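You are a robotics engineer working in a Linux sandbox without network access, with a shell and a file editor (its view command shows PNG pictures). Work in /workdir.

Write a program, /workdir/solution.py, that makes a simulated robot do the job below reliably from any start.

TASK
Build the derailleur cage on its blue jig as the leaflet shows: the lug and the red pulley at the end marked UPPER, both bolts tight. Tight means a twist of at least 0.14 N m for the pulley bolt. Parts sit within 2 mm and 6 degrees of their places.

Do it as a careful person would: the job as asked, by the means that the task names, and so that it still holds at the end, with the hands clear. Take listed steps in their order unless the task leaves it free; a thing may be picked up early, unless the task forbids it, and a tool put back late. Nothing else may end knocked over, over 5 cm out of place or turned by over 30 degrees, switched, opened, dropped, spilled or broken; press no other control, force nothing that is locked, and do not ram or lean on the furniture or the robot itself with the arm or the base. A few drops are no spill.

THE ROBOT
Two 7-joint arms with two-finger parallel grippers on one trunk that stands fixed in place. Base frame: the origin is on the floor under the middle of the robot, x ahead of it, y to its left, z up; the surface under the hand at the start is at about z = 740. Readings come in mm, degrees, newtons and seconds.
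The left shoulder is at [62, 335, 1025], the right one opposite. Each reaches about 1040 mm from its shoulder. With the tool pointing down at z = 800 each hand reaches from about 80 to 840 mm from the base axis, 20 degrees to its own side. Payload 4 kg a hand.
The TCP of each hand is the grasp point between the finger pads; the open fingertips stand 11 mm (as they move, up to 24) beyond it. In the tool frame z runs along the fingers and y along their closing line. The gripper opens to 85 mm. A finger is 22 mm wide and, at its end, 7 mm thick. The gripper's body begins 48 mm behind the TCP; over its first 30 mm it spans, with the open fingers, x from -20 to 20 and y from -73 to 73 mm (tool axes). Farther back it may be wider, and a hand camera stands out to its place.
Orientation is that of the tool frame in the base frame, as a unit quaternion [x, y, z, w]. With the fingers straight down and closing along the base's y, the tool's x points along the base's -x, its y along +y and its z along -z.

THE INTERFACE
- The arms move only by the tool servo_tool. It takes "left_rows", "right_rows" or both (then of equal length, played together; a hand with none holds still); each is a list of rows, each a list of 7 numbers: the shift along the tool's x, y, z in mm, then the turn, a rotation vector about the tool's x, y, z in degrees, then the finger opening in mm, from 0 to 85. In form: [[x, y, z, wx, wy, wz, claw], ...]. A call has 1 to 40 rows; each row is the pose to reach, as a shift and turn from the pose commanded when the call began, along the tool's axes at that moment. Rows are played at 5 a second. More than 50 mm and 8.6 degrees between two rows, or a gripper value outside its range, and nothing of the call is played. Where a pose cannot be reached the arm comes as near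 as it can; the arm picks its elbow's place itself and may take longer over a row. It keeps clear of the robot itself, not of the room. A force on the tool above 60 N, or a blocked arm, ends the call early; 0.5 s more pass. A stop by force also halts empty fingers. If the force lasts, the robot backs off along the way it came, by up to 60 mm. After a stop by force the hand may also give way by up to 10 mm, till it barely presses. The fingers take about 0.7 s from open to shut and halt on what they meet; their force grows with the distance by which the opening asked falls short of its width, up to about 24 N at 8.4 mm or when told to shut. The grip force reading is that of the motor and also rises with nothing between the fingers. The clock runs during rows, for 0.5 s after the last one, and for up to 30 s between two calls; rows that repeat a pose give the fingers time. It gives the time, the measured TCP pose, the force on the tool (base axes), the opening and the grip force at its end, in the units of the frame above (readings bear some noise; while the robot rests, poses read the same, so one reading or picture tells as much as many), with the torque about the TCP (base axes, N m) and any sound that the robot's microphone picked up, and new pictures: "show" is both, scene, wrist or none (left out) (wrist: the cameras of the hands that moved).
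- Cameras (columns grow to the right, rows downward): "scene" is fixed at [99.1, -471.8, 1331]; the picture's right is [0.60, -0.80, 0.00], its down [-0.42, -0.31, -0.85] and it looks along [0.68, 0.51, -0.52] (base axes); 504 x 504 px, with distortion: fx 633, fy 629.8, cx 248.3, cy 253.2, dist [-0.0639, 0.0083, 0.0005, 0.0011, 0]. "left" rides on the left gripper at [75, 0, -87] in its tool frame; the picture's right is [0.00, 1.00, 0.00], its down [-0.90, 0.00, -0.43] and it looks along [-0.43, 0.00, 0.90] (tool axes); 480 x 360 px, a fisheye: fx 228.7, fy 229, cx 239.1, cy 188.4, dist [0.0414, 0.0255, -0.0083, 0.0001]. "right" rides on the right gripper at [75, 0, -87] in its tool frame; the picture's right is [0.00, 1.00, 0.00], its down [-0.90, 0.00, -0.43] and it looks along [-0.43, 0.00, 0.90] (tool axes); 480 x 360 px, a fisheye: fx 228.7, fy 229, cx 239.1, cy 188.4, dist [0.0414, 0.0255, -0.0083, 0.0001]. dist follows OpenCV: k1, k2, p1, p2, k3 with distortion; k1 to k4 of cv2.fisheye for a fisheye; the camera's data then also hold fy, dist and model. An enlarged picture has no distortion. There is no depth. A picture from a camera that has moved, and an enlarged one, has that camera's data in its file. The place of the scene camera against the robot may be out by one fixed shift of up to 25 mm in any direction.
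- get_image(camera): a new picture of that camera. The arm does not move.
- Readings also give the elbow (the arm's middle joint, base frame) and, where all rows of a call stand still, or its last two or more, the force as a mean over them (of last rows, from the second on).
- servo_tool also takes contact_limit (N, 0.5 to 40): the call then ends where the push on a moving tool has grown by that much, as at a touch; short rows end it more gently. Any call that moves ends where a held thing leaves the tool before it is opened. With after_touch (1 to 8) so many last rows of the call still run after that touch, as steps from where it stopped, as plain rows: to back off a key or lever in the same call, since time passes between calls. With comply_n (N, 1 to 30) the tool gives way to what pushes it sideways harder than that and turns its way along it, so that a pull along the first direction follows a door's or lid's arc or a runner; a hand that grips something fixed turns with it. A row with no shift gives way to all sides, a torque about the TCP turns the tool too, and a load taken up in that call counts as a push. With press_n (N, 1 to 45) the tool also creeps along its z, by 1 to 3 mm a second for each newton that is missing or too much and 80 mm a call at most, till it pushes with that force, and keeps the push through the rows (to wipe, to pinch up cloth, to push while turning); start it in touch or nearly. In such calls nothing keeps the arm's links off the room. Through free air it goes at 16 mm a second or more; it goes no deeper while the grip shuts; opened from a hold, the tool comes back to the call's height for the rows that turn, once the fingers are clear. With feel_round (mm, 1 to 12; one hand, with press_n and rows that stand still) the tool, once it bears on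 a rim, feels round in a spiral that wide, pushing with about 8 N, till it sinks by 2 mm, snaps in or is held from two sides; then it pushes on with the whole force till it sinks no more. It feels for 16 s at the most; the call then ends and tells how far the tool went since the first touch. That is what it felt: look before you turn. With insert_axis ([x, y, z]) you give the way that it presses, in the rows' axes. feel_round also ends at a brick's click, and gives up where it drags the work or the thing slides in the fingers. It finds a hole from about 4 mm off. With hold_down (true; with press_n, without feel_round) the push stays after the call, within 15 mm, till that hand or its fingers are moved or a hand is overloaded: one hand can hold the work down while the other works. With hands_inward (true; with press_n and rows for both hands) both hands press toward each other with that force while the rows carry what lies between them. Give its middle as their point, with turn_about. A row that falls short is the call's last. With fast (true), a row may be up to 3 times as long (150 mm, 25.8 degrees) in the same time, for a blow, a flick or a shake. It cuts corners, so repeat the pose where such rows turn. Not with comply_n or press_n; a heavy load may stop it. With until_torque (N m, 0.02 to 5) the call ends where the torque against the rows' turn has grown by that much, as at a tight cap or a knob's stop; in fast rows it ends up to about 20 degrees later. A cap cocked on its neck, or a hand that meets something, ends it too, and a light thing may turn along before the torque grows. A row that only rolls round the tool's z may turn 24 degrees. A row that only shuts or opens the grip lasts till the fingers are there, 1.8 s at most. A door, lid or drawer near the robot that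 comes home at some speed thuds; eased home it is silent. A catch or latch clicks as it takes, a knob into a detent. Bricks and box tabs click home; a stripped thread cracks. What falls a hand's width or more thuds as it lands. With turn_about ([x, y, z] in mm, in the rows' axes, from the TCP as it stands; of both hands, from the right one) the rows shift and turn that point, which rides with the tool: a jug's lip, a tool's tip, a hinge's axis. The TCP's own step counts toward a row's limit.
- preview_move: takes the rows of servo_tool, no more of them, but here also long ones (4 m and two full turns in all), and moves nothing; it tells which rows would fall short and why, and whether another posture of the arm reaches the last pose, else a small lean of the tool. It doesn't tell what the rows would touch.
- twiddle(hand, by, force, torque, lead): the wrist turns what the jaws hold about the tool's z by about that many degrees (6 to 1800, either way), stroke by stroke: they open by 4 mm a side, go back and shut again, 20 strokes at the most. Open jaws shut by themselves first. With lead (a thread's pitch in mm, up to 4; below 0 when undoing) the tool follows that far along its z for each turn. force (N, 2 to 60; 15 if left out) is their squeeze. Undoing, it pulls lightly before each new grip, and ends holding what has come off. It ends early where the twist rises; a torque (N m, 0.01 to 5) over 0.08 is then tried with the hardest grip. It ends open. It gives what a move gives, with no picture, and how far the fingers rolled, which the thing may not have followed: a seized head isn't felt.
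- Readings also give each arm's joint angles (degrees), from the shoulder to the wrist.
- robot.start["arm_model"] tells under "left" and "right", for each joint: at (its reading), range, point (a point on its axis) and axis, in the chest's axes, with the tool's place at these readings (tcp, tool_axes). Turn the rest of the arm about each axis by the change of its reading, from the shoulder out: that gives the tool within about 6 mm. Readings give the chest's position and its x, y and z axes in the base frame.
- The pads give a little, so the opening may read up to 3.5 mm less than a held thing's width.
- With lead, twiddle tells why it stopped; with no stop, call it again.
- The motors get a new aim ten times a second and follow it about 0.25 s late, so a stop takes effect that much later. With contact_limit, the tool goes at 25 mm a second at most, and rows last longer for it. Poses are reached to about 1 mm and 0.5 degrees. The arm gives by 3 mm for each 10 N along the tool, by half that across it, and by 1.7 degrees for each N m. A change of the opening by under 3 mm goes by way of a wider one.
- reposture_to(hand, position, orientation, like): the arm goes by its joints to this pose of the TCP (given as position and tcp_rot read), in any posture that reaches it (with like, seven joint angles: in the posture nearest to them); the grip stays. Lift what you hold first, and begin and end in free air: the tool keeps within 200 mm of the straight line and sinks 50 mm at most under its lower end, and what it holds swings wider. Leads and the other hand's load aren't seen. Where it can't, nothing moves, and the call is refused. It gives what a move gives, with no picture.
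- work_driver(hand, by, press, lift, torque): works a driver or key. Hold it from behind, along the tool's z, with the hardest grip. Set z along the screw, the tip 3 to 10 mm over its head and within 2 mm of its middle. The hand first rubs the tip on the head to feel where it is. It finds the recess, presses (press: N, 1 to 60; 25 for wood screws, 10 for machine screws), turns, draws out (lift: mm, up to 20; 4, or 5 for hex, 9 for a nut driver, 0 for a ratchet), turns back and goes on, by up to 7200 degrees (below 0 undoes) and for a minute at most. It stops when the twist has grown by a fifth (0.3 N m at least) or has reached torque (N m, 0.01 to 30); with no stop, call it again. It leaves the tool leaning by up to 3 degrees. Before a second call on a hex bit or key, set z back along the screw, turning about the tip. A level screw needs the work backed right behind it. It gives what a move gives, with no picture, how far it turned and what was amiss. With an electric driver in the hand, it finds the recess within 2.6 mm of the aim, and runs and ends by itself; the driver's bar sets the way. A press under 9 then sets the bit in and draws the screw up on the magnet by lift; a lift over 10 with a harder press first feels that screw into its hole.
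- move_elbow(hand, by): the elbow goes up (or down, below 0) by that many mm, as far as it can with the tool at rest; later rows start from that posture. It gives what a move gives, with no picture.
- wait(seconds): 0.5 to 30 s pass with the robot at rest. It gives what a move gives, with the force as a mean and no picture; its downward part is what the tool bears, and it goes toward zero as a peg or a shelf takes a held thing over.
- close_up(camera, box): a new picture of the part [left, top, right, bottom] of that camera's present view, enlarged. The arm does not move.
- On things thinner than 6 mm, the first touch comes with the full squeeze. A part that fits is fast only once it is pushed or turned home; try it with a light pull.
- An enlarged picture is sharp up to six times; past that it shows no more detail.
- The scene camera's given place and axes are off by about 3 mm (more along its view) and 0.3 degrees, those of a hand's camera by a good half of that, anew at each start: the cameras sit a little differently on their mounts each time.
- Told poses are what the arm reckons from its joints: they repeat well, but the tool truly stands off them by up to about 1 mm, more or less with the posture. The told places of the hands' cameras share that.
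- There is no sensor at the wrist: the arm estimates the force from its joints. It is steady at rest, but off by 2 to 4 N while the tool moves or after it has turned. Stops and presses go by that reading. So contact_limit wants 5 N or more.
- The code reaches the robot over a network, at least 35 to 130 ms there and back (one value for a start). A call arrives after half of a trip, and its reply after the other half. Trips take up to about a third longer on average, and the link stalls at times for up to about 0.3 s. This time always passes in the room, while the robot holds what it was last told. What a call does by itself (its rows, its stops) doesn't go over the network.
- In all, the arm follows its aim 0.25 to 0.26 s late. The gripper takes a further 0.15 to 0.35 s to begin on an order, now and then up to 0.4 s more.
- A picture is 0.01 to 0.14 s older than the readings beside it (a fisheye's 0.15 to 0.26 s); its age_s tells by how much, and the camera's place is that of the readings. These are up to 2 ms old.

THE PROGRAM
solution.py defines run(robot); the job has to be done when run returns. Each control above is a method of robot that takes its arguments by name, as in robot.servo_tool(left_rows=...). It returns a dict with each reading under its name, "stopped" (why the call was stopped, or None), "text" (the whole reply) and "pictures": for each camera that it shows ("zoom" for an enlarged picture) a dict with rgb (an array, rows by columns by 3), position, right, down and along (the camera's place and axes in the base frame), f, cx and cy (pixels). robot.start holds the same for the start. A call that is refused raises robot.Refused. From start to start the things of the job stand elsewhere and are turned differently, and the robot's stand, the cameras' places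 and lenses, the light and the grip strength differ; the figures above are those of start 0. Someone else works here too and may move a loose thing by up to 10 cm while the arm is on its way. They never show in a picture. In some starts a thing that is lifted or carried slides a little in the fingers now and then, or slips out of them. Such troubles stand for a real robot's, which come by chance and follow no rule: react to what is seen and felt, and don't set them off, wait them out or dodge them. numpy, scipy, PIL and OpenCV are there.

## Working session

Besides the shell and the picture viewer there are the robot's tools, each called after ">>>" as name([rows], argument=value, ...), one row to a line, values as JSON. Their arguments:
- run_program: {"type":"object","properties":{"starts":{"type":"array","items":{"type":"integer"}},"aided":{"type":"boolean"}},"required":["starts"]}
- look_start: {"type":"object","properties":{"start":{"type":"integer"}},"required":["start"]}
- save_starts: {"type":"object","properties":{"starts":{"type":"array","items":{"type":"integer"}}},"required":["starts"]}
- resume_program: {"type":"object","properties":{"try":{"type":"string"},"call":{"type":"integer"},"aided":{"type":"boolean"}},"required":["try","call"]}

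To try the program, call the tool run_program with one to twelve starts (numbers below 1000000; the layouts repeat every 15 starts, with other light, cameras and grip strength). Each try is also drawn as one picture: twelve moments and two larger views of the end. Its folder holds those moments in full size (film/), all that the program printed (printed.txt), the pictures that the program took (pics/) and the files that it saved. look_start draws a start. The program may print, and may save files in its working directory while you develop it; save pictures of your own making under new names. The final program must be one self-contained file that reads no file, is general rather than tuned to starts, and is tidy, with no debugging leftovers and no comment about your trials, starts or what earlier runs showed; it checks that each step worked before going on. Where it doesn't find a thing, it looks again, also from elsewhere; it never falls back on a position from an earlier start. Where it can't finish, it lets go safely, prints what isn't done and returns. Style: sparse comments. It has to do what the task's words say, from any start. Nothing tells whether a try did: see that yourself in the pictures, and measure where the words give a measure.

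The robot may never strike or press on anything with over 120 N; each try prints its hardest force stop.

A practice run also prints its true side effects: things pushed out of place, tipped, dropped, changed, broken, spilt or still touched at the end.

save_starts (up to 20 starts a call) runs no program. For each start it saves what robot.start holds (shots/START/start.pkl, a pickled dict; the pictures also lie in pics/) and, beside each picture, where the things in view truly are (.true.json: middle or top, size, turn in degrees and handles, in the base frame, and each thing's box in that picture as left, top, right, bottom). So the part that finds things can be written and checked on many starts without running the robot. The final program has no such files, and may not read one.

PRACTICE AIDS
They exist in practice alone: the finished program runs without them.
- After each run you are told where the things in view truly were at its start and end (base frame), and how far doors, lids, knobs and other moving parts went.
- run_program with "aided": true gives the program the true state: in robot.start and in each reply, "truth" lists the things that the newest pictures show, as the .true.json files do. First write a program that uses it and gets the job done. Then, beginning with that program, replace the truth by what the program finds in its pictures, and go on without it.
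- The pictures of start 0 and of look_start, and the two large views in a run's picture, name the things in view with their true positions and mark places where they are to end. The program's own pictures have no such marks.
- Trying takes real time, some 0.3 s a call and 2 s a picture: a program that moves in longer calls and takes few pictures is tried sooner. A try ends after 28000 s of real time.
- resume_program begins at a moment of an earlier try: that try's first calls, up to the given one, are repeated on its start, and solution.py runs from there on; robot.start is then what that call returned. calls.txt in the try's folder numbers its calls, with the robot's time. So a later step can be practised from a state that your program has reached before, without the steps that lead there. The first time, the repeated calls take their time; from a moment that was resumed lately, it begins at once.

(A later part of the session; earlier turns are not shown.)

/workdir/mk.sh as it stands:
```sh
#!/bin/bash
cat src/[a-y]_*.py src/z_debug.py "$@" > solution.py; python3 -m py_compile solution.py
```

```bash
cd /workdir; for s in 103 93 91; do echo "## $s"; sed 's/  */ /g' runs/054_start$s/printed.txt | sed "s/('out[^)]*)//" | cut -c1-110 | grep -v '^\. ' | grep -v 'calibr\|purple\|measure\|\] driver' | head -34; done; ./mk.sh dev/none.py
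```

```text
## 103
[22] slide 42
[27] servo_tool stopped in row 6 (right hand): touch
[29] servo_tool stopped in row 10 (right hand): touch
[31] drawn [ 1.1 -0.9 -0.5] 46.4
Setback: the driver did not come clear of its holder.
[34] slide 30
[39] servo_tool stopped in row 5 (right hand): touch
[41] servo_tool stopped in row 14 (right hand): touch
[43] drawn [ 1.6 -1.8 -0.7] 46.4
Setback: the driver did not come clear of its holder.
[46] slide 20
[51] drawn [-0.5 -1.1 -0.5] 25.3
[56] bit [ 1.54 20.39 -0. ] -1.0 0.71 50.91
[58] bit [-0.21 -6.25 0. ] -1.0 0.63 31.17
[60] servo_tool stopped in row 13 (right hand): touch
[61] turn [ 0.4 -0.1 6.7] [0.2 0.7 0.2]  ('hex', -117, 0, 793)
[63] bit [-0.22 -0.97 0. ] -0.0 0.76 36.51
[66] turn [ 0.1 -0.5 -14.1] [1.4 0.2 2.9]  ('hex', -117, 1, 779)
[68] tube end [ -0.46 -0.17 -44.6 ] [-0.9 -0.3 -1.6]
True
[76] drawn [0.8 1. 0.8] 25.3
[81] bit [ 1.47 -1.22 0. ] 0.5 0.68 34.44
[83] servo_tool stopped in row 19 (right hand): touch
[84] turn [ 0.5 -0.3 0.1] [0.1 0.5 0.5]  ('hex', -147, 1, 793)
[86] bit [-0.45 -0.29 -0. ] -0.5 0.71 40.04
[89] turn [ -0. 0.2 -14.9] [1.7 1.3 1.2]  ('hex', -147, 0, 778)
[91] tube end [ 0.66 0.3 -45.17] [-0.3 -0.4 -1. ]
True
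## 93
[19] slide 42
[24] servo_tool stopped in row 8 (left hand): touch
[26] servo_tool stopped in row 11 (left hand): touch
[28] drawn [ 0.7 -0.6 -1.3] 46.5
Setback: the driver did not come clear of its holder.
[31] slide 30
[38] servo_tool stopped in row 14 (left hand): touch
[40] drawn [-0.9 0.6 -0.2] 46.5
Setback: the driver did not come clear of its holder.
[43] slide 20
[48] drawn [ 1. -0.8 0. ] 25.3
[53] bit [ 1.23 -16.89 -0. ] -2.0 0.95 16.51
[55] bit [-0.44 2.11 0. ] 0.5 0.5 42.65
[57] servo_tool stopped in row 20 (left hand): touch
[58] turn [-0.1 -0.4 2.8] [ 0.4 0. -0.8]  ('hex', -116, 0, 793)
[60] bit [-0.68 0.53 0. ] -0.5 0.82 40.83
[63] turn [ -0.8 0.2 -14.2] [ 0.1 0.7 -0.7]  ('hex', -116, 0, 779)
[65] tube end [ -0.72 0.2 -44.6 ] [ 1.2 -0.1 1.1]
True
[73] drawn [ 0.3 -1.7 0.5] 25.3
[78] bit [-0.33 0.28 -0. ] -2.0 1.0 59.64
[80] servo_tool stopped in row 20 (left hand): touch
[81] turn [ 0.3 -0. 0.1] [ 0.2 -0.5 1.2]  ('hex', -146, 0, 793)
[83] bit [-0.61 0.46 -0. ] -0.5 1.0 59.64
[86] turn [ 0.1 -0.1 -13.8] [-0.4 0. 0.1]  ('hex', -146, 1, 779)
[88] tube end [ 0.04 -0.27 -44.93] [-1. -0.1 -0.8]
True
## 91
[18] slide 42
[23] servo_tool stopped in row 8 (right hand): touch
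[25] servo_tool stopped in row 10 (right hand): touch
[27] drawn [ 1.5 -1. 0. ] 45.9
Setback: the driver did not come clear of its holder.
[30] slide 30
[35] servo_tool stopped in row 5 (right hand): touch
[37] servo_tool stopped in row 13 (right hand): touch
[39] drawn [ 0.1 -0.2 1. ] 45.9
Setback: the driver did not come clear of its holder.
[42] slide 20
[47] drawn [ 0.4 -1.5 -0.9] 25.1
[52] bit [ 2.43 20.74 -0. ] -1.5 1.0 40.93
[54] bit [ 0.09 -0.02 0. ] -0.0 0.74 35.72
[56] servo_tool stopped in row 17 (right hand): touch
[57] turn [-0.7 0.1 2.1] [-3. -0.9 -1.2]  ('hex', -118, 1, 793)
[59] bit [-0.36 -2.25 0. ] 0.5 0.87 36.49
[62] turn [ -0. -0. -13.8] [ 0.5 -1.1 -0.2]  ('hex', -118, 1, 779)
[64] tube end [ -0.11 -0.19 -44.8 ] [-0.3 -1.1 -1.2]
True
[72] drawn [ 0.5 -0.9 0.5] 25.1
[77] bit [ 1.4 -0.44 -0. ] 1.5 0.68 39.52
[79] servo_tool stopped in row 19 (right hand): touch
[80] turn [ 0.2 0.3 -0.2] [-1.4 0.3 -0.9]  ('hex', -148, 0, 793)
[82] bit [ 0.17 -0.05 -0. ] 0.5 0.97 42.77
[85] turn [ 0.2 -0.2 -14.4] [ 2.5 -0.5 -0.1]  ('hex', -148, 1, 779)
[87] tube end [ -0.06 -0.43 -45.19] [0.6 0.7 1. ]
True
```

```bash
cd /workdir && cat mk.sh && cat src/[a-y]_*.py | grep -v '#D$' > solution.py && python -m py_compile solution.py && wc solution.py && grep -nE 'note\(|keep\(|judge|Counted|quiet|_time|#D' solution.py; awk 'length>120{print FILENAME": "FNR}' solution.py; grep -n '#' solution.py
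```

```text
#!/bin/bash
cat src/[a-y]_*.py src/z_debug.py "$@" > solution.py; python3 -m py_compile solution.py
  2298  13644 107769 solution.py
solution.py: 632
solution.py: 1270
solution.py: 1689
solution.py: 1738
solution.py: 1954
101:# ---------------------------------------------------------------- pictures and edge fitting
383:# ---------------------------------------------------------------- the hands
557:# ---------------------------------------------------------------- shapes of the parts
815:# ---------------------------------------------------------------- the jig, the trays and what stands around
970:# ---------------------------------------------------------------- finding the parts
1153:# ---------------------------------------------------------------- choosing grips and routes
1293:        # The flat ends of the fingers ride over a thin part on the floor; only their lower corners get hold of it.
1413:# ---------------------------------------------------------------- moving about and looking around
1539:# ---------------------------------------------------------------- fitting one part
1541:# Heights above the middle of the outer plate: where the part sits, first bears on a rim, and is let go.
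1542:# Set down `aside` of its place, it bears on something at the height `touch`.
1686:    # Reckoned as the hand stood at the pick, where the part's height is known.
1893:# ---------------------------------------------------------------- screwing the bolts in
2233:# ---------------------------------------------------------------- the job
```

```bash
cd /workdir && sed -n 1,520p solution.py
```

```text
"""Builds the derailleur cage on its jig. Lengths are in mm, angles in degrees."""
from collections import namedtuple
from contextlib import suppress
from copy import copy
from functools import lru_cache
from itertools import cycle, product

import cv2
import numpy as np
from scipy.spatial.transform import Rotation

EX, EY, EZ = np.eye(3)


def vec(*values):
    return np.array(values, float)


def unit(v):
    v = np.asarray(v, float)
    return v / np.maximum(np.linalg.norm(v, axis=-1, keepdims=True), 1e-12)


def norm(v):
    return float(np.linalg.norm(v))


def gap(a, b):
    return norm(np.asarray(a)[:2] - np.asarray(b)[:2])


def at_height(p, z):
    return vec(p[0], p[1], z)


def rot(turn):
    return cv2.Rodrigues(np.radians(np.asarray(turn, float)))[0]


def turn_of(R):
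    return Rotation.from_matrix(R).as_rotvec(degrees=True)


def heading(v):
    return float(np.degrees(np.arctan2(v[1], v[0])))


def level(yaw):
    return vec(np.cos(np.radians(yaw)), np.sin(np.radians(yaw)), 0)


def wrap(angle, period=360.):
    return (angle + period / 2) % period - period / 2


def tilt_of(axis):
    return float(np.degrees(np.arccos(np.clip(axis[2], -1, 1))))


def tipping(pose, tilt):
    """The turn that brings a pose's axis to this tilt."""
    return rot(unit(np.cross(pose.axis, EZ)) * (tilt_of(pose.axis) - tilt))


def tool_axes(yaw, lean=0.):
    """Fingers down, the camera on the side `yaw`; with `lean` the tips swing out to that side."""
    return rot(yaw * EZ) @ rot(-lean * EY) @ np.diag([1., -1., -1.])


class Pose:
    def __init__(self, p=(0, 0, 0), R=np.eye(3)):
        self.p, self.R = np.array(p, float), np.array(R, float)

    def __matmul__(self, other):
        return Pose(self(other.p), self.R @ other.R)

    def __call__(self, points):
        return np.asarray(points, float) @ self.R.T + self.p

    def local(self, points):
        return (np.asarray(points, float) - self.p) @ self.R

    def inverse(self):
        return Pose(-self.p @ self.R, self.R.T)

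    def shifted(self, by):
        return Pose(self.p + by, self.R)

    def nudged(self, step):
        return Pose(self.p + step[:3], rot(step[3:6]) @ self.R)

    @property
    def yaw(self):
        return heading(self.R[:, 0])

    @property
    def axis(self):
        return self.R[:, 2]


# ---------------------------------------------------------------- pictures and edge fitting

class View:
    """A picture with its lens and the pose of its camera."""

    def __init__(self, picture, pose=None, hand=None, opening=0.):
        self.hand, self.opening = hand, opening
        self.rgb = np.asarray(picture['rgb'])
        self.pose = pose or told_pose(picture)
        self.f = vec(picture['f'], picture.get('fy', picture['f']))
        self.centre = vec(picture['cx'], picture['cy'])
        self.dist = picture.get('dist')
        self.fisheye = picture.get('model') == 'fisheye'
        self.size = vec(self.rgb.shape[1], self.rgb.shape[0])
        self._cache = {}

    def _bend(self, angle):
        k = self.dist
        return 1 + angle ** 2 * (k[0] + angle ** 2 * (k[1] + angle ** 2 * (k[2] + angle ** 2 * k[3])))

    def project(self, points):
        v = self.pose.local(points)
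        if self.fisheye:
            r = np.maximum(np.linalg.norm(v[..., :2], axis=-1, keepdims=True), 1e-9)
            angle = np.minimum(np.arctan2(r, v[..., 2:]), 1.6)
            return v[..., :2] / r * angle * self._bend(angle) * self.f + self.centre
        xy = v[..., :2] / np.maximum(v[..., 2:], 1e-3)
        if self.dist is not None:
            r2 = np.minimum((xy ** 2).sum(-1, keepdims=True), 2)
            xy = xy * (1 + r2 * (self.dist[0] + r2 * self.dist[1]))
        return xy * self.f + self.centre

    def rays(self, pixels):
        xy = seen = (np.asarray(pixels, float) - self.centre) / self.f
        if self.fisheye:
            angle = r = np.maximum(np.linalg.norm(seen, axis=-1, keepdims=True), 1e-9)
            for _ in range(8):
                angle = r / self._bend(angle)
            xy = seen / r * np.tan(np.minimum(angle, 1.5))
        elif self.dist is not None:
            for _ in range(5):
                r2 = (xy ** 2).sum(-1, keepdims=True)
                xy = seen / (1 + r2 * (self.dist[0] + r2 * self.dist[1]))
        return unit(np.concatenate([xy, np.ones_like(xy[..., :1])], -1)) @ self.pose.R.T

    def on_plane(self, pixels, z):
        rays = self.rays(pixels)
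        return self.pose.p + rays * (z - self.pose.p[2]) / np.minimum(rays[..., 2:], -1e-3)

    def inside(self, pixels, margin=0):
        return np.all((pixels >= margin) & (pixels <= self.size - 1 - margin), axis=-1)

    def shows(self, points):
        """Which points the camera's own gripper leaves in sight."""
        points = np.asarray(points, float)
        clear = np.ones(points.shape[:-1], bool)
        if self.hand is not None:
            eye = self.hand.local(self.pose.p)
            way = self.hand.local(points) - eye + 1e-9
            for low, high in gripper_boxes(self.opening):
                a, b = (low - eye) / way, (high - eye) / way
                enter, leave = np.minimum(a, b).max(-1), np.maximum(a, b).min(-1)
                clear &= (enter > leave) | (enter > 1) | (leave < 0)
        return clear

    def scale(self, point):
        """Pixels per mm at a point."""
        return self.f[0] / self.pose.local(point)[2]

    def soft(self, sigma):
        if sigma not in self._cache:
            self._cache[sigma] = smooth(16 * np.sqrt(self.rgb + np.float32(8)), sigma)
        return self._cache[sigma]

    def edges(self, sigma, floor):
        """Edge directions as doubled angles: near unit length on edges whose contrast exceeds the floor."""
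        if (sigma, floor) not in self._cache:
            dx, dy = (cv2.Sobel(self.soft(sigma), -1, *order, scale=sigma / 8) for order in ((1, 0), (0, 1)))
            xx, yy, xy = (cv2.transform(a * b, np.ones((1, 3))) for a, b in ((dx, dx), (dy, dy), (dx, dy)))
            ridge = cv2.dilate(xx + yy, np.ones((2 * round(3 * sigma) + 1,) * 2, np.uint8))
            energy = np.maximum(xx + yy, .45 * ridge) + np.float32(floor ** 2)
            self._cache[sigma, floor] = np.dstack([xx - yy, 2 * xy]) / energy[..., None]
        return self._cache[sigma, floor]

    def by_hue(self):
        """The picture without shadows and gleams: bright where it is less brown."""
        view, rgb = copy(self), smooth(self.rgb, .8) + (12, 0, 6)
        grey = np.clip(230 + 260 * np.log(rgb[..., 2] / rgb[..., 0]), 0, 255)
        view.rgb, view._cache = np.dstack([grey] * 3).astype(np.uint8), {}
        return view

    def from_above(self, centre, half, pitch):
        """The picture turned to look straight down, `pitch` mm a pixel at the centre, and which pixels it holds."""
        size = np.round(2 * np.ones(2) * half / pitch).astype(int)
        offset = (centre - self.pose.p) / pitch
        lens = dict(f=-offset[2], cx=size[0] // 2 - offset[0], cy=size[1] // 2 + offset[1])
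        top = View(dict(lens, rgb=np.zeros(size[::-1])), Pose(self.pose.p, np.diag([1., -1., -1.])))
        points = top.on_plane(np.dstack(np.meshgrid(*map(np.arange, size))), centre[2])
        pixels = self.project(points)
        top.rgb = sample(self.rgb, pixels)
        clear = cv2.resize(self.shows(points[::4, ::4]).astype(np.float32), tuple(map(int, size)))
        return top, self.inside(pixels, 3) & (clear > .99)


def told_pose(picture):
    axes = np.array([picture['right'], picture['down'], picture['along']], float).T
    return Pose(picture['position'], Rotation.from_matrix(axes).as_matrix())


def sample(image, pixels):
    flat = np.asarray(pixels, np.float32).reshape(-1, pixels.shape[-2], 2)
    values = cv2.remap(image, flat, None, cv2.INTER_LINEAR, borderMode=cv2.BORDER_REPLICATE)
    return values.reshape(pixels.shape[:-1] + image.shape[2:])


def smooth(image, sigma):
    return cv2.GaussianBlur(np.asarray(image, np.float32), (0, 0), sigma)


def line(a, b, count, outward):
    """Edges are rows of a point, a tangent and the direction out of the thing."""
    a, b = vec(*a), vec(*b)
    points = a + (b - a) * np.linspace(0, 1, count)[:, None]
    return np.hstack([points, np.tile(unit(b - a), (count, 1)), np.tile(outward, (count, 1))])


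def arc(centre, radius, count, start=0., end=None, hole=False, u=EX, v=EY):
    angles = np.linspace(start, start + 360, count, endpoint=False) if end is None else np.linspace(start, end, count)
    cos, sin = np.cos(np.radians(angles))[:, None], np.sin(np.radians(angles))[:, None]
    radial = cos * u + sin * v
    return np.hstack([vec(*centre) + radius * radial, cos * v - sin * u, -radial if hole else radial])


def placed(edges, pose):
    return np.hstack([pose(edges[:, :3]), edges[:, 3:6] @ pose.R.T, edges[:, 6:] @ pose.R.T])


def edge_pixels(view, edges):
    pixels = view.project(edges[:, :3])
    along = unit(view.project(edges[:, :3] + .05 * edges[:, 3:6]) - pixels)
    across = np.c_[-along[:, 1], along[:, 0]]
    outward = (across * (view.project(edges[:, :3] + .05 * edges[:, 6:]) - pixels)).sum(1)
    return pixels, across * np.where(outward < 0, -1, 1)[:, None]


def find_edges(field, pixels, across, reach):
    """The strongest step near each pixel: a fall outward in a one-channel field, any change in a colour one."""
    steps = np.linspace(-reach, reach, 2 * int(max(reach * 2, 6)) + 1)
    probes = pixels[:, None] + steps[None, :, None] * across[:, None]
    change = sample(field, probes - across[:, None]) - sample(field, probes + across[:, None])
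    if change.ndim == 3:
        change = np.linalg.norm(change, axis=2)
    left, mid, right = change[:, :-2], change[:, 1:-1], change[:, 2:]
    peaks = np.where((mid >= left) & (mid >= right), mid, 0)
    best = (peaks * (1 - .5 * (steps[1:-1] / reach) ** 2)).argmax(1)
    left, mid, right, strength = (a[np.arange(len(best)), best] for a in (left, mid, right, peaks))
    between = np.clip(.5 * (right - left) / np.maximum(2 * mid - left - right, 1e-6), -.5, .5)
    return steps[best + 1] + between * (steps[1] - steps[0]), strength


def fit_pose(sights, outline, pose, spread, reaches=(1.2, .7, .4, .25), floor=3.):
    """Moves a pose until the outline lies on edges in the (view, field) pairs; gives it and the share that fits."""
    start, total, share = pose, np.zeros(6), 0.
    stiffness = np.diag(1 / np.maximum(np.asarray(spread, float), 1e-4) ** 2)
    for reach in reaches:
        slopes, offsets, found = [], [], []
        for view, field in sights:
            edges = placed(outline(pose.local(view.pose.p)), pose)
            pixels, across = edge_pixels(view, edges)
            keep = view.inside(pixels, 4) & view.shows(edges[:, :3])
            if not keep.any():
                continue
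            points, pixels, across = edges[keep, :3], pixels[keep], across[keep]
            scale = view.scale(points.mean(0))
            offset, strength = find_edges(field, pixels, across, max(reach * scale, 2.))
            moves = [*np.eye(3), *(np.radians(np.cross(e, points - pose.p)) for e in np.eye(3))]
            slopes.append(np.stack([((view.project(points + .1 * m) - pixels) * across).sum(1) * 10 for m in moves], 1))
            offsets.append(offset)
            found.append(strength > floor)
        if not slopes:
            return pose, 0.
        slopes, offsets, found = np.vstack(slopes), np.concatenate(offsets), np.concatenate(found)
        step, width = np.zeros(6), max(reach * scale, 2.)
        for width in (width, width / 2, max(width / 4, 1.), max(width / 4, 1.)):
            weight = found / (1 + ((offsets - slopes @ step) / width) ** 2) ** 2 * min(1., 30 / len(found))
            step = np.linalg.solve(slopes.T * weight @ slopes + stiffness,
                                   slopes.T * weight @ offsets - stiffness @ total)
        total = total + step
        pose = start.nudged(total)
        share = float(np.mean(found & (abs(offsets - slopes @ step) < 1.3))) * min(1., len(found) / 12)
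    return pose, share


def template(view, outline, pose):
    """The pixels of the outline that are in sight, and their doubled angles."""
    edges = placed(outline(pose.local(view.pose.p)), pose)
    pixels, across = edge_pixels(view, edges)
    keep = view.inside(pixels) & view.shows(edges[:, :3])
    x, y = across[keep].T
    return pixels[keep], np.c_[x * x - y * y, 2 * x * y]


def slide_search(view, outline, poses, span, floor=5.):
    """Slides each pose on its level to where the picture's edges agree best; gives each with its score, up to 1."""
    scale = view.scale(poses[0].p)
    sigma = float(max(round(.22 * scale), 1))
    field = view.edges(sigma, floor)
    ticks = np.linspace(-1, 1, 2 * int(span * scale / sigma + 2) + 1) * span * scale
    shifts = np.stack(np.meshgrid(ticks, ticks), -1).reshape(-1, 1, 2)
    results = []
    for pose in poses:
        pixels, angles = template(view, outline, pose)
        if len(pixels) < 8:
            results.append((0., pose))
            continue
        scores = np.einsum('spk,pk->s', sample(field, pixels + shifts), angles) / len(pixels)
        point = view.on_plane(view.project(pose.p) + shifts[scores.argmax(), 0], pose.p[2])
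        results.append((float(scores.max()), Pose(point, pose.R)))
    return results


def best_of(scored):
    return max(scored, key=lambda entry: entry[0])


def sightings(view, outline, attitudes, z, pitch, floor, least):
    """Scans a whole picture for an outline in any of these attitudes; gives scores and poses on the level z."""
    corners = view.on_plane(view.size * [[0, .5], [1, .5], [.5, 0], [.5, 1]], z)
    low, high = corners.min(0), corners.max(0)
    top, held = view.from_above((low + high) / 2, np.minimum(high - low, 600)[:2] / 2, pitch)
    field = top.edges(1.2, floor) * held[..., None]
    best, which = np.zeros(held.shape, np.float32), np.zeros(held.shape, int)
    for index, R in enumerate(attitudes):
        pose = Pose((low + high) / 2, R)
        pixels, angles = template(top, outline, pose)
        cells = np.round(pixels - top.project(pose.p)).astype(int)
        reach = abs(cells).max()
        kernel = np.zeros((2 * reach + 1, 2 * reach + 1, 2), np.float32)
        np.add.at(kernel, (cells[:, 1] + reach, cells[:, 0] + reach), angles / len(cells))
        score = sum(cv2.filter2D(field[..., k], -1, kernel[..., k], borderType=cv2.BORDER_CONSTANT) for k in (0, 1))
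        which[score > best] = index
        best = np.maximum(best, score)
    peaks = (best > least) & (best == cv2.dilate(best, np.ones((15, 15), np.uint8)))
    return [(float(best[row, column]), Pose(top.on_plane((column, row), z), attitudes[which[row, column]]))
            for row, column in np.argwhere(peaks)]


def bright_spots(view, z):
    """Outlines, on the level z, of the spots that are brighter or more golden than their surroundings."""
    shrink = 1 / (1.5 * view.scale(view.on_plane(view.size / 2, z)))
    small = cv2.resize(view.rgb, None, fx=shrink, fy=shrink, interpolation=cv2.INTER_AREA)

    def features(rgb):
        green, blue = np.log(rgb[..., 1] + 20), np.log(rgb[..., 2] + 20)
        return np.dstack([green, blue, green - blue])
    small = cv2.medianBlur(cv2.copyMakeBorder(small, *[13] * 4, cv2.BORDER_REFLECT), 27)[13:-13, 13:-13]
    around = cv2.dilate(features(small.astype(np.float32)), np.ones((5, 5), np.uint8))
    excess = (features(smooth(view.rgb, .8)) - cv2.resize(around, view.rgb.shape[1::-1])).max(2)
    spots = []
    for least in (.17, .3):
        mask = cv2.morphologyEx((excess > least).astype(np.uint8), cv2.MORPH_CLOSE, np.ones((5, 5), np.uint8))
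        for contour in outer_contours(mask):
            if cv2.contourArea(contour) > 30 and view.inside(contour, 2).all():
                spots.append(view.on_plane(contour[:, 0], z))
    return [spot[:, :2].astype(np.float32) for spot in spots if view.shows(spot.mean(0))]


def outer_contours(mask):
    return cv2.findContours(mask.astype(np.uint8), cv2.RETR_EXTERNAL, cv2.CHAIN_APPROX_NONE)[0]


def crossing(eyes, points):
    """The place nearest to the lines from these eyes through these points, and how far they miss it."""
    squashes = [np.eye(3) - np.outer(ray, ray) for ray in unit(np.subtract(points, eyes))]
    place = np.linalg.lstsq(sum(squashes), sum(s @ eye for s, eye in zip(squashes, eyes)), rcond=None)[0]
    return place, max(norm(s @ (place - eye)) for s, eye in zip(squashes, eyes))


def colour_sights(views):
    return [(view, view.soft(1.)) for view in views]


# ---------------------------------------------------------------- the hands

WIDE_OPEN = 85.
CAMERA_MOUNT = Pose([75, 0, -87], rot(-25.47 * EY) @ rot(90 * EZ))


def tip_length(opening):
    """How far the fingertips stand beyond the TCP."""
    return np.sqrt(57.2 ** 2 - (opening / 2 - 5.6) ** 2) - 32.6


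def gripper_boxes(opening):
    half, tip = opening / 2, tip_length(opening)
    boxes = [((-30, -45, -110), (30, 45, -60)), ((-21, -25, -60), (21, 25, -47))]
    for side in (-1, 1):
        for width, inner, outer, back, front in ((11.2, half + .2, half + 7.5, tip - 38, tip + .2),
                                                 (8, half + 7, half + 15, tip - 38, tip - 6),
                                                 (16, half * .85, half + 24, tip - 55, tip - 38),
                                                 (20, half * .5, half + 30, -60, tip - 55)):
            low, high = sorted((side * inner, side * outer))
            boxes.append(((-width, low, back), (width, high, front)))
    return [(vec(*low), vec(*high)) for low, high in boxes]


def finger_edges(side):
    """Dark-to-light edges of an open finger's pad, in the tool frame."""
    y, tip, heel, half, corner = 42.84, 11.1, -26.58, 10.92, 4.93
    flat, rim = half - corner, vec(np.cos(.6), 0, np.sin(.6)) * corner
    edges = np.vstack([
        line((-half, y, heel + 2), (-half, y, tip - corner), 24, -EY),
        arc((-flat, y, tip - corner), corner, 6, 0, 90, u=-EX, v=EZ),
        line((-flat, y, tip), (flat, y, tip), 12, EZ),
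        line(rim + (flat, y + 1.5, tip - corner), rim + (flat, y + 6, tip - corner), 14, EX),
        line((half, y + 1.74, heel + 1), (half, y + 1.74, tip - corner), 20, EY),
        line((half, y + 6.81, heel + 1), (half, y + 6.81, tip - 14), 14, -EY),
        line((-half, y + .5, heel), (-half, y + 3.5, heel), 10, -EX)])
    return edges * np.tile([1, side, 1], 3)


class Arm:
    def __init__(self, robot, name):
        self.robot, self.name = robot, name
        self.side = 1 if name == 'left' else -1
        model = robot.start['arm_model'][name]
        self.shoulder = Pose(robot.start['chest position'], np.array(robot.start['chest axes']).T)(model['point'][1])
        self.lens = View(robot.start['pictures'][name], CAMERA_MOUNT)
        self.read(robot.start)
        self.told_offset = self.pose.local(robot.start['pictures'][name]['position'])
        self.aim, self.doubt, self.claw = self.pose, .2, WIDE_OPEN
        self.parked, self.calibrated, self.held = False, False, None

    @staticmethod
    def yaw_of(R):
        return wrap(heading(R[:, 1]) + 90)

    @property
    def yaw(self):
        """The commanded yaw, counted on past half a turn as the last joint is wound."""
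        wound = -self.side * self.joints[6]
        return wound + wrap(self.yaw_of(self.aim.R) - wound)

    @property
    def load(self):
        """The pose of what the fingers hold."""
        return self.pose @ self.held.pose

    @property
    def twisted(self):
        return abs(self.joints[2]) > 50

    def read(self, reply):
        def value(key):
            return reply[f'{self.name}_{key}']
        self.reply = reply
        self.pose = Pose(value('position'), Rotation.from_quat(value('tcp_rot')).as_matrix())
        self.force, self.torque = vec(*value('contact_force')), vec(*value('ft_torque'))
        self.opening, self.elbow, self.joints = value('opening'), vec(*value('elbow')), vec(*value('joint angles'))
        return reply

    def untwist(self):
        """Brings the elbow back over the line from shoulder to wrist; the hand has to be in free air."""
        bearing = heading(self.aim.p - self.shoulder)
        like = [-self.side * bearing, 20, 0, 100, 0, 60, float(self.side * (bearing - self.yaw))]
        with suppress(self.robot.Refused):
            self.read(self.robot.reposture_to(hand=self.name, position=self.aim.p.tolist(), like=like,
                                              orientation=Rotation.from_matrix(self.aim.R).as_quat().tolist()))
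            self.aim, self.doubt = self.pose, 1.

    def play(self, poses, claws, pressing=False, **options):
        """Rows are relative to the commanded pose, so that is tracked through the scatter of the readings."""
        start = self.aim
        rows = [[*map(float, start.local(pose.p)), *map(float, turn_of(start.R.T @ pose.R)), float(claw)]
                for pose, claw in zip(poses, claws)]
        reply = self.read(self.robot.servo_tool(**{f'{self.name}_rows': np.round(rows, 4).tolist()}, **options))
        self.aim, self.claw = poses[-1], claws[-1]
        self.doubt += (norm(self.aim.p - start.p) / 200) ** 2 + .01
        if reply['stopped'] and 'press_n' not in options:
            way = unit(self.aim.p - start.p)
            self.aim = self.aim.shifted(way * (way @ (self.pose.p - self.aim.p)))
        shift, turn = self.pose.p - self.aim.p, turn_of(self.pose.R @ self.aim.R.T)
        if 'press_n' in options or norm(turn) > (4 if pressing else 1.5) or norm(shift) > (8 if pressing else 2):
            self.aim, self.doubt = self.pose, 1.
        elif not pressing and not reply['stopped'] and norm(self.aim.p - start.p) > 1:
            gain = self.doubt = self.doubt / (1 + self.doubt)
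            self.aim = self.aim.nudged(np.r_[gain * shift, .3 * turn * (norm(rows[-1][3:6]) > 1)])
        return reply

    def path(self, goals, step):
        poses, at, yaw = [], self.aim, self.yaw
        for goal in goals:
            turn = self.yaw_of(goal.R) - yaw if norm(goal.R - at.R) > 1e-6 else 0.
            first = rot(-yaw * EZ) @ at.R
            swing = turn_of(rot(-(yaw + turn) * EZ) @ goal.R @ first.T)
            count = int(np.ceil(max(norm(goal.p - at.p) / step, np.hypot(turn, norm(swing)) / 7.8, 1e-3)))
            for t in np.arange(1, count + 1) / count:
                poses.append(Pose(at.p + t * (goal.p - at.p), rot((yaw + t * turn) * EZ) @ rot(t * swing) @ first))
            at, yaw = goal, yaw + turn
        return poses

    def move(self, *goals, claw=None, step=35., settle=0, **options):
        """Goes through the goals; tells whether it arrived."""
        poses = self.path(goals, step) + [goals[-1]] * settle
        while poses:
            count = 1
            while count < min(40, len(poses)) and norm(turn_of(self.aim.R.T @ poses[count].R)) < 165:
                count += 1
            if self.play(poses[:count], [self.claw if claw is None else claw] * count, **options)['stopped']:
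                return False
            poses = self.path(poses[count:count + 1], step + 3) + poses[count + 1:]
        return norm(self.pose.p - goals[-1].p) < 2.5

    def shift(self, by, **options):
        return self.move(self.aim.shifted(by), **options)

    def grip(self, *claws):
        self.play([self.aim] * len(claws), claws, pressing=True)

    def view_of(self, picture):
```

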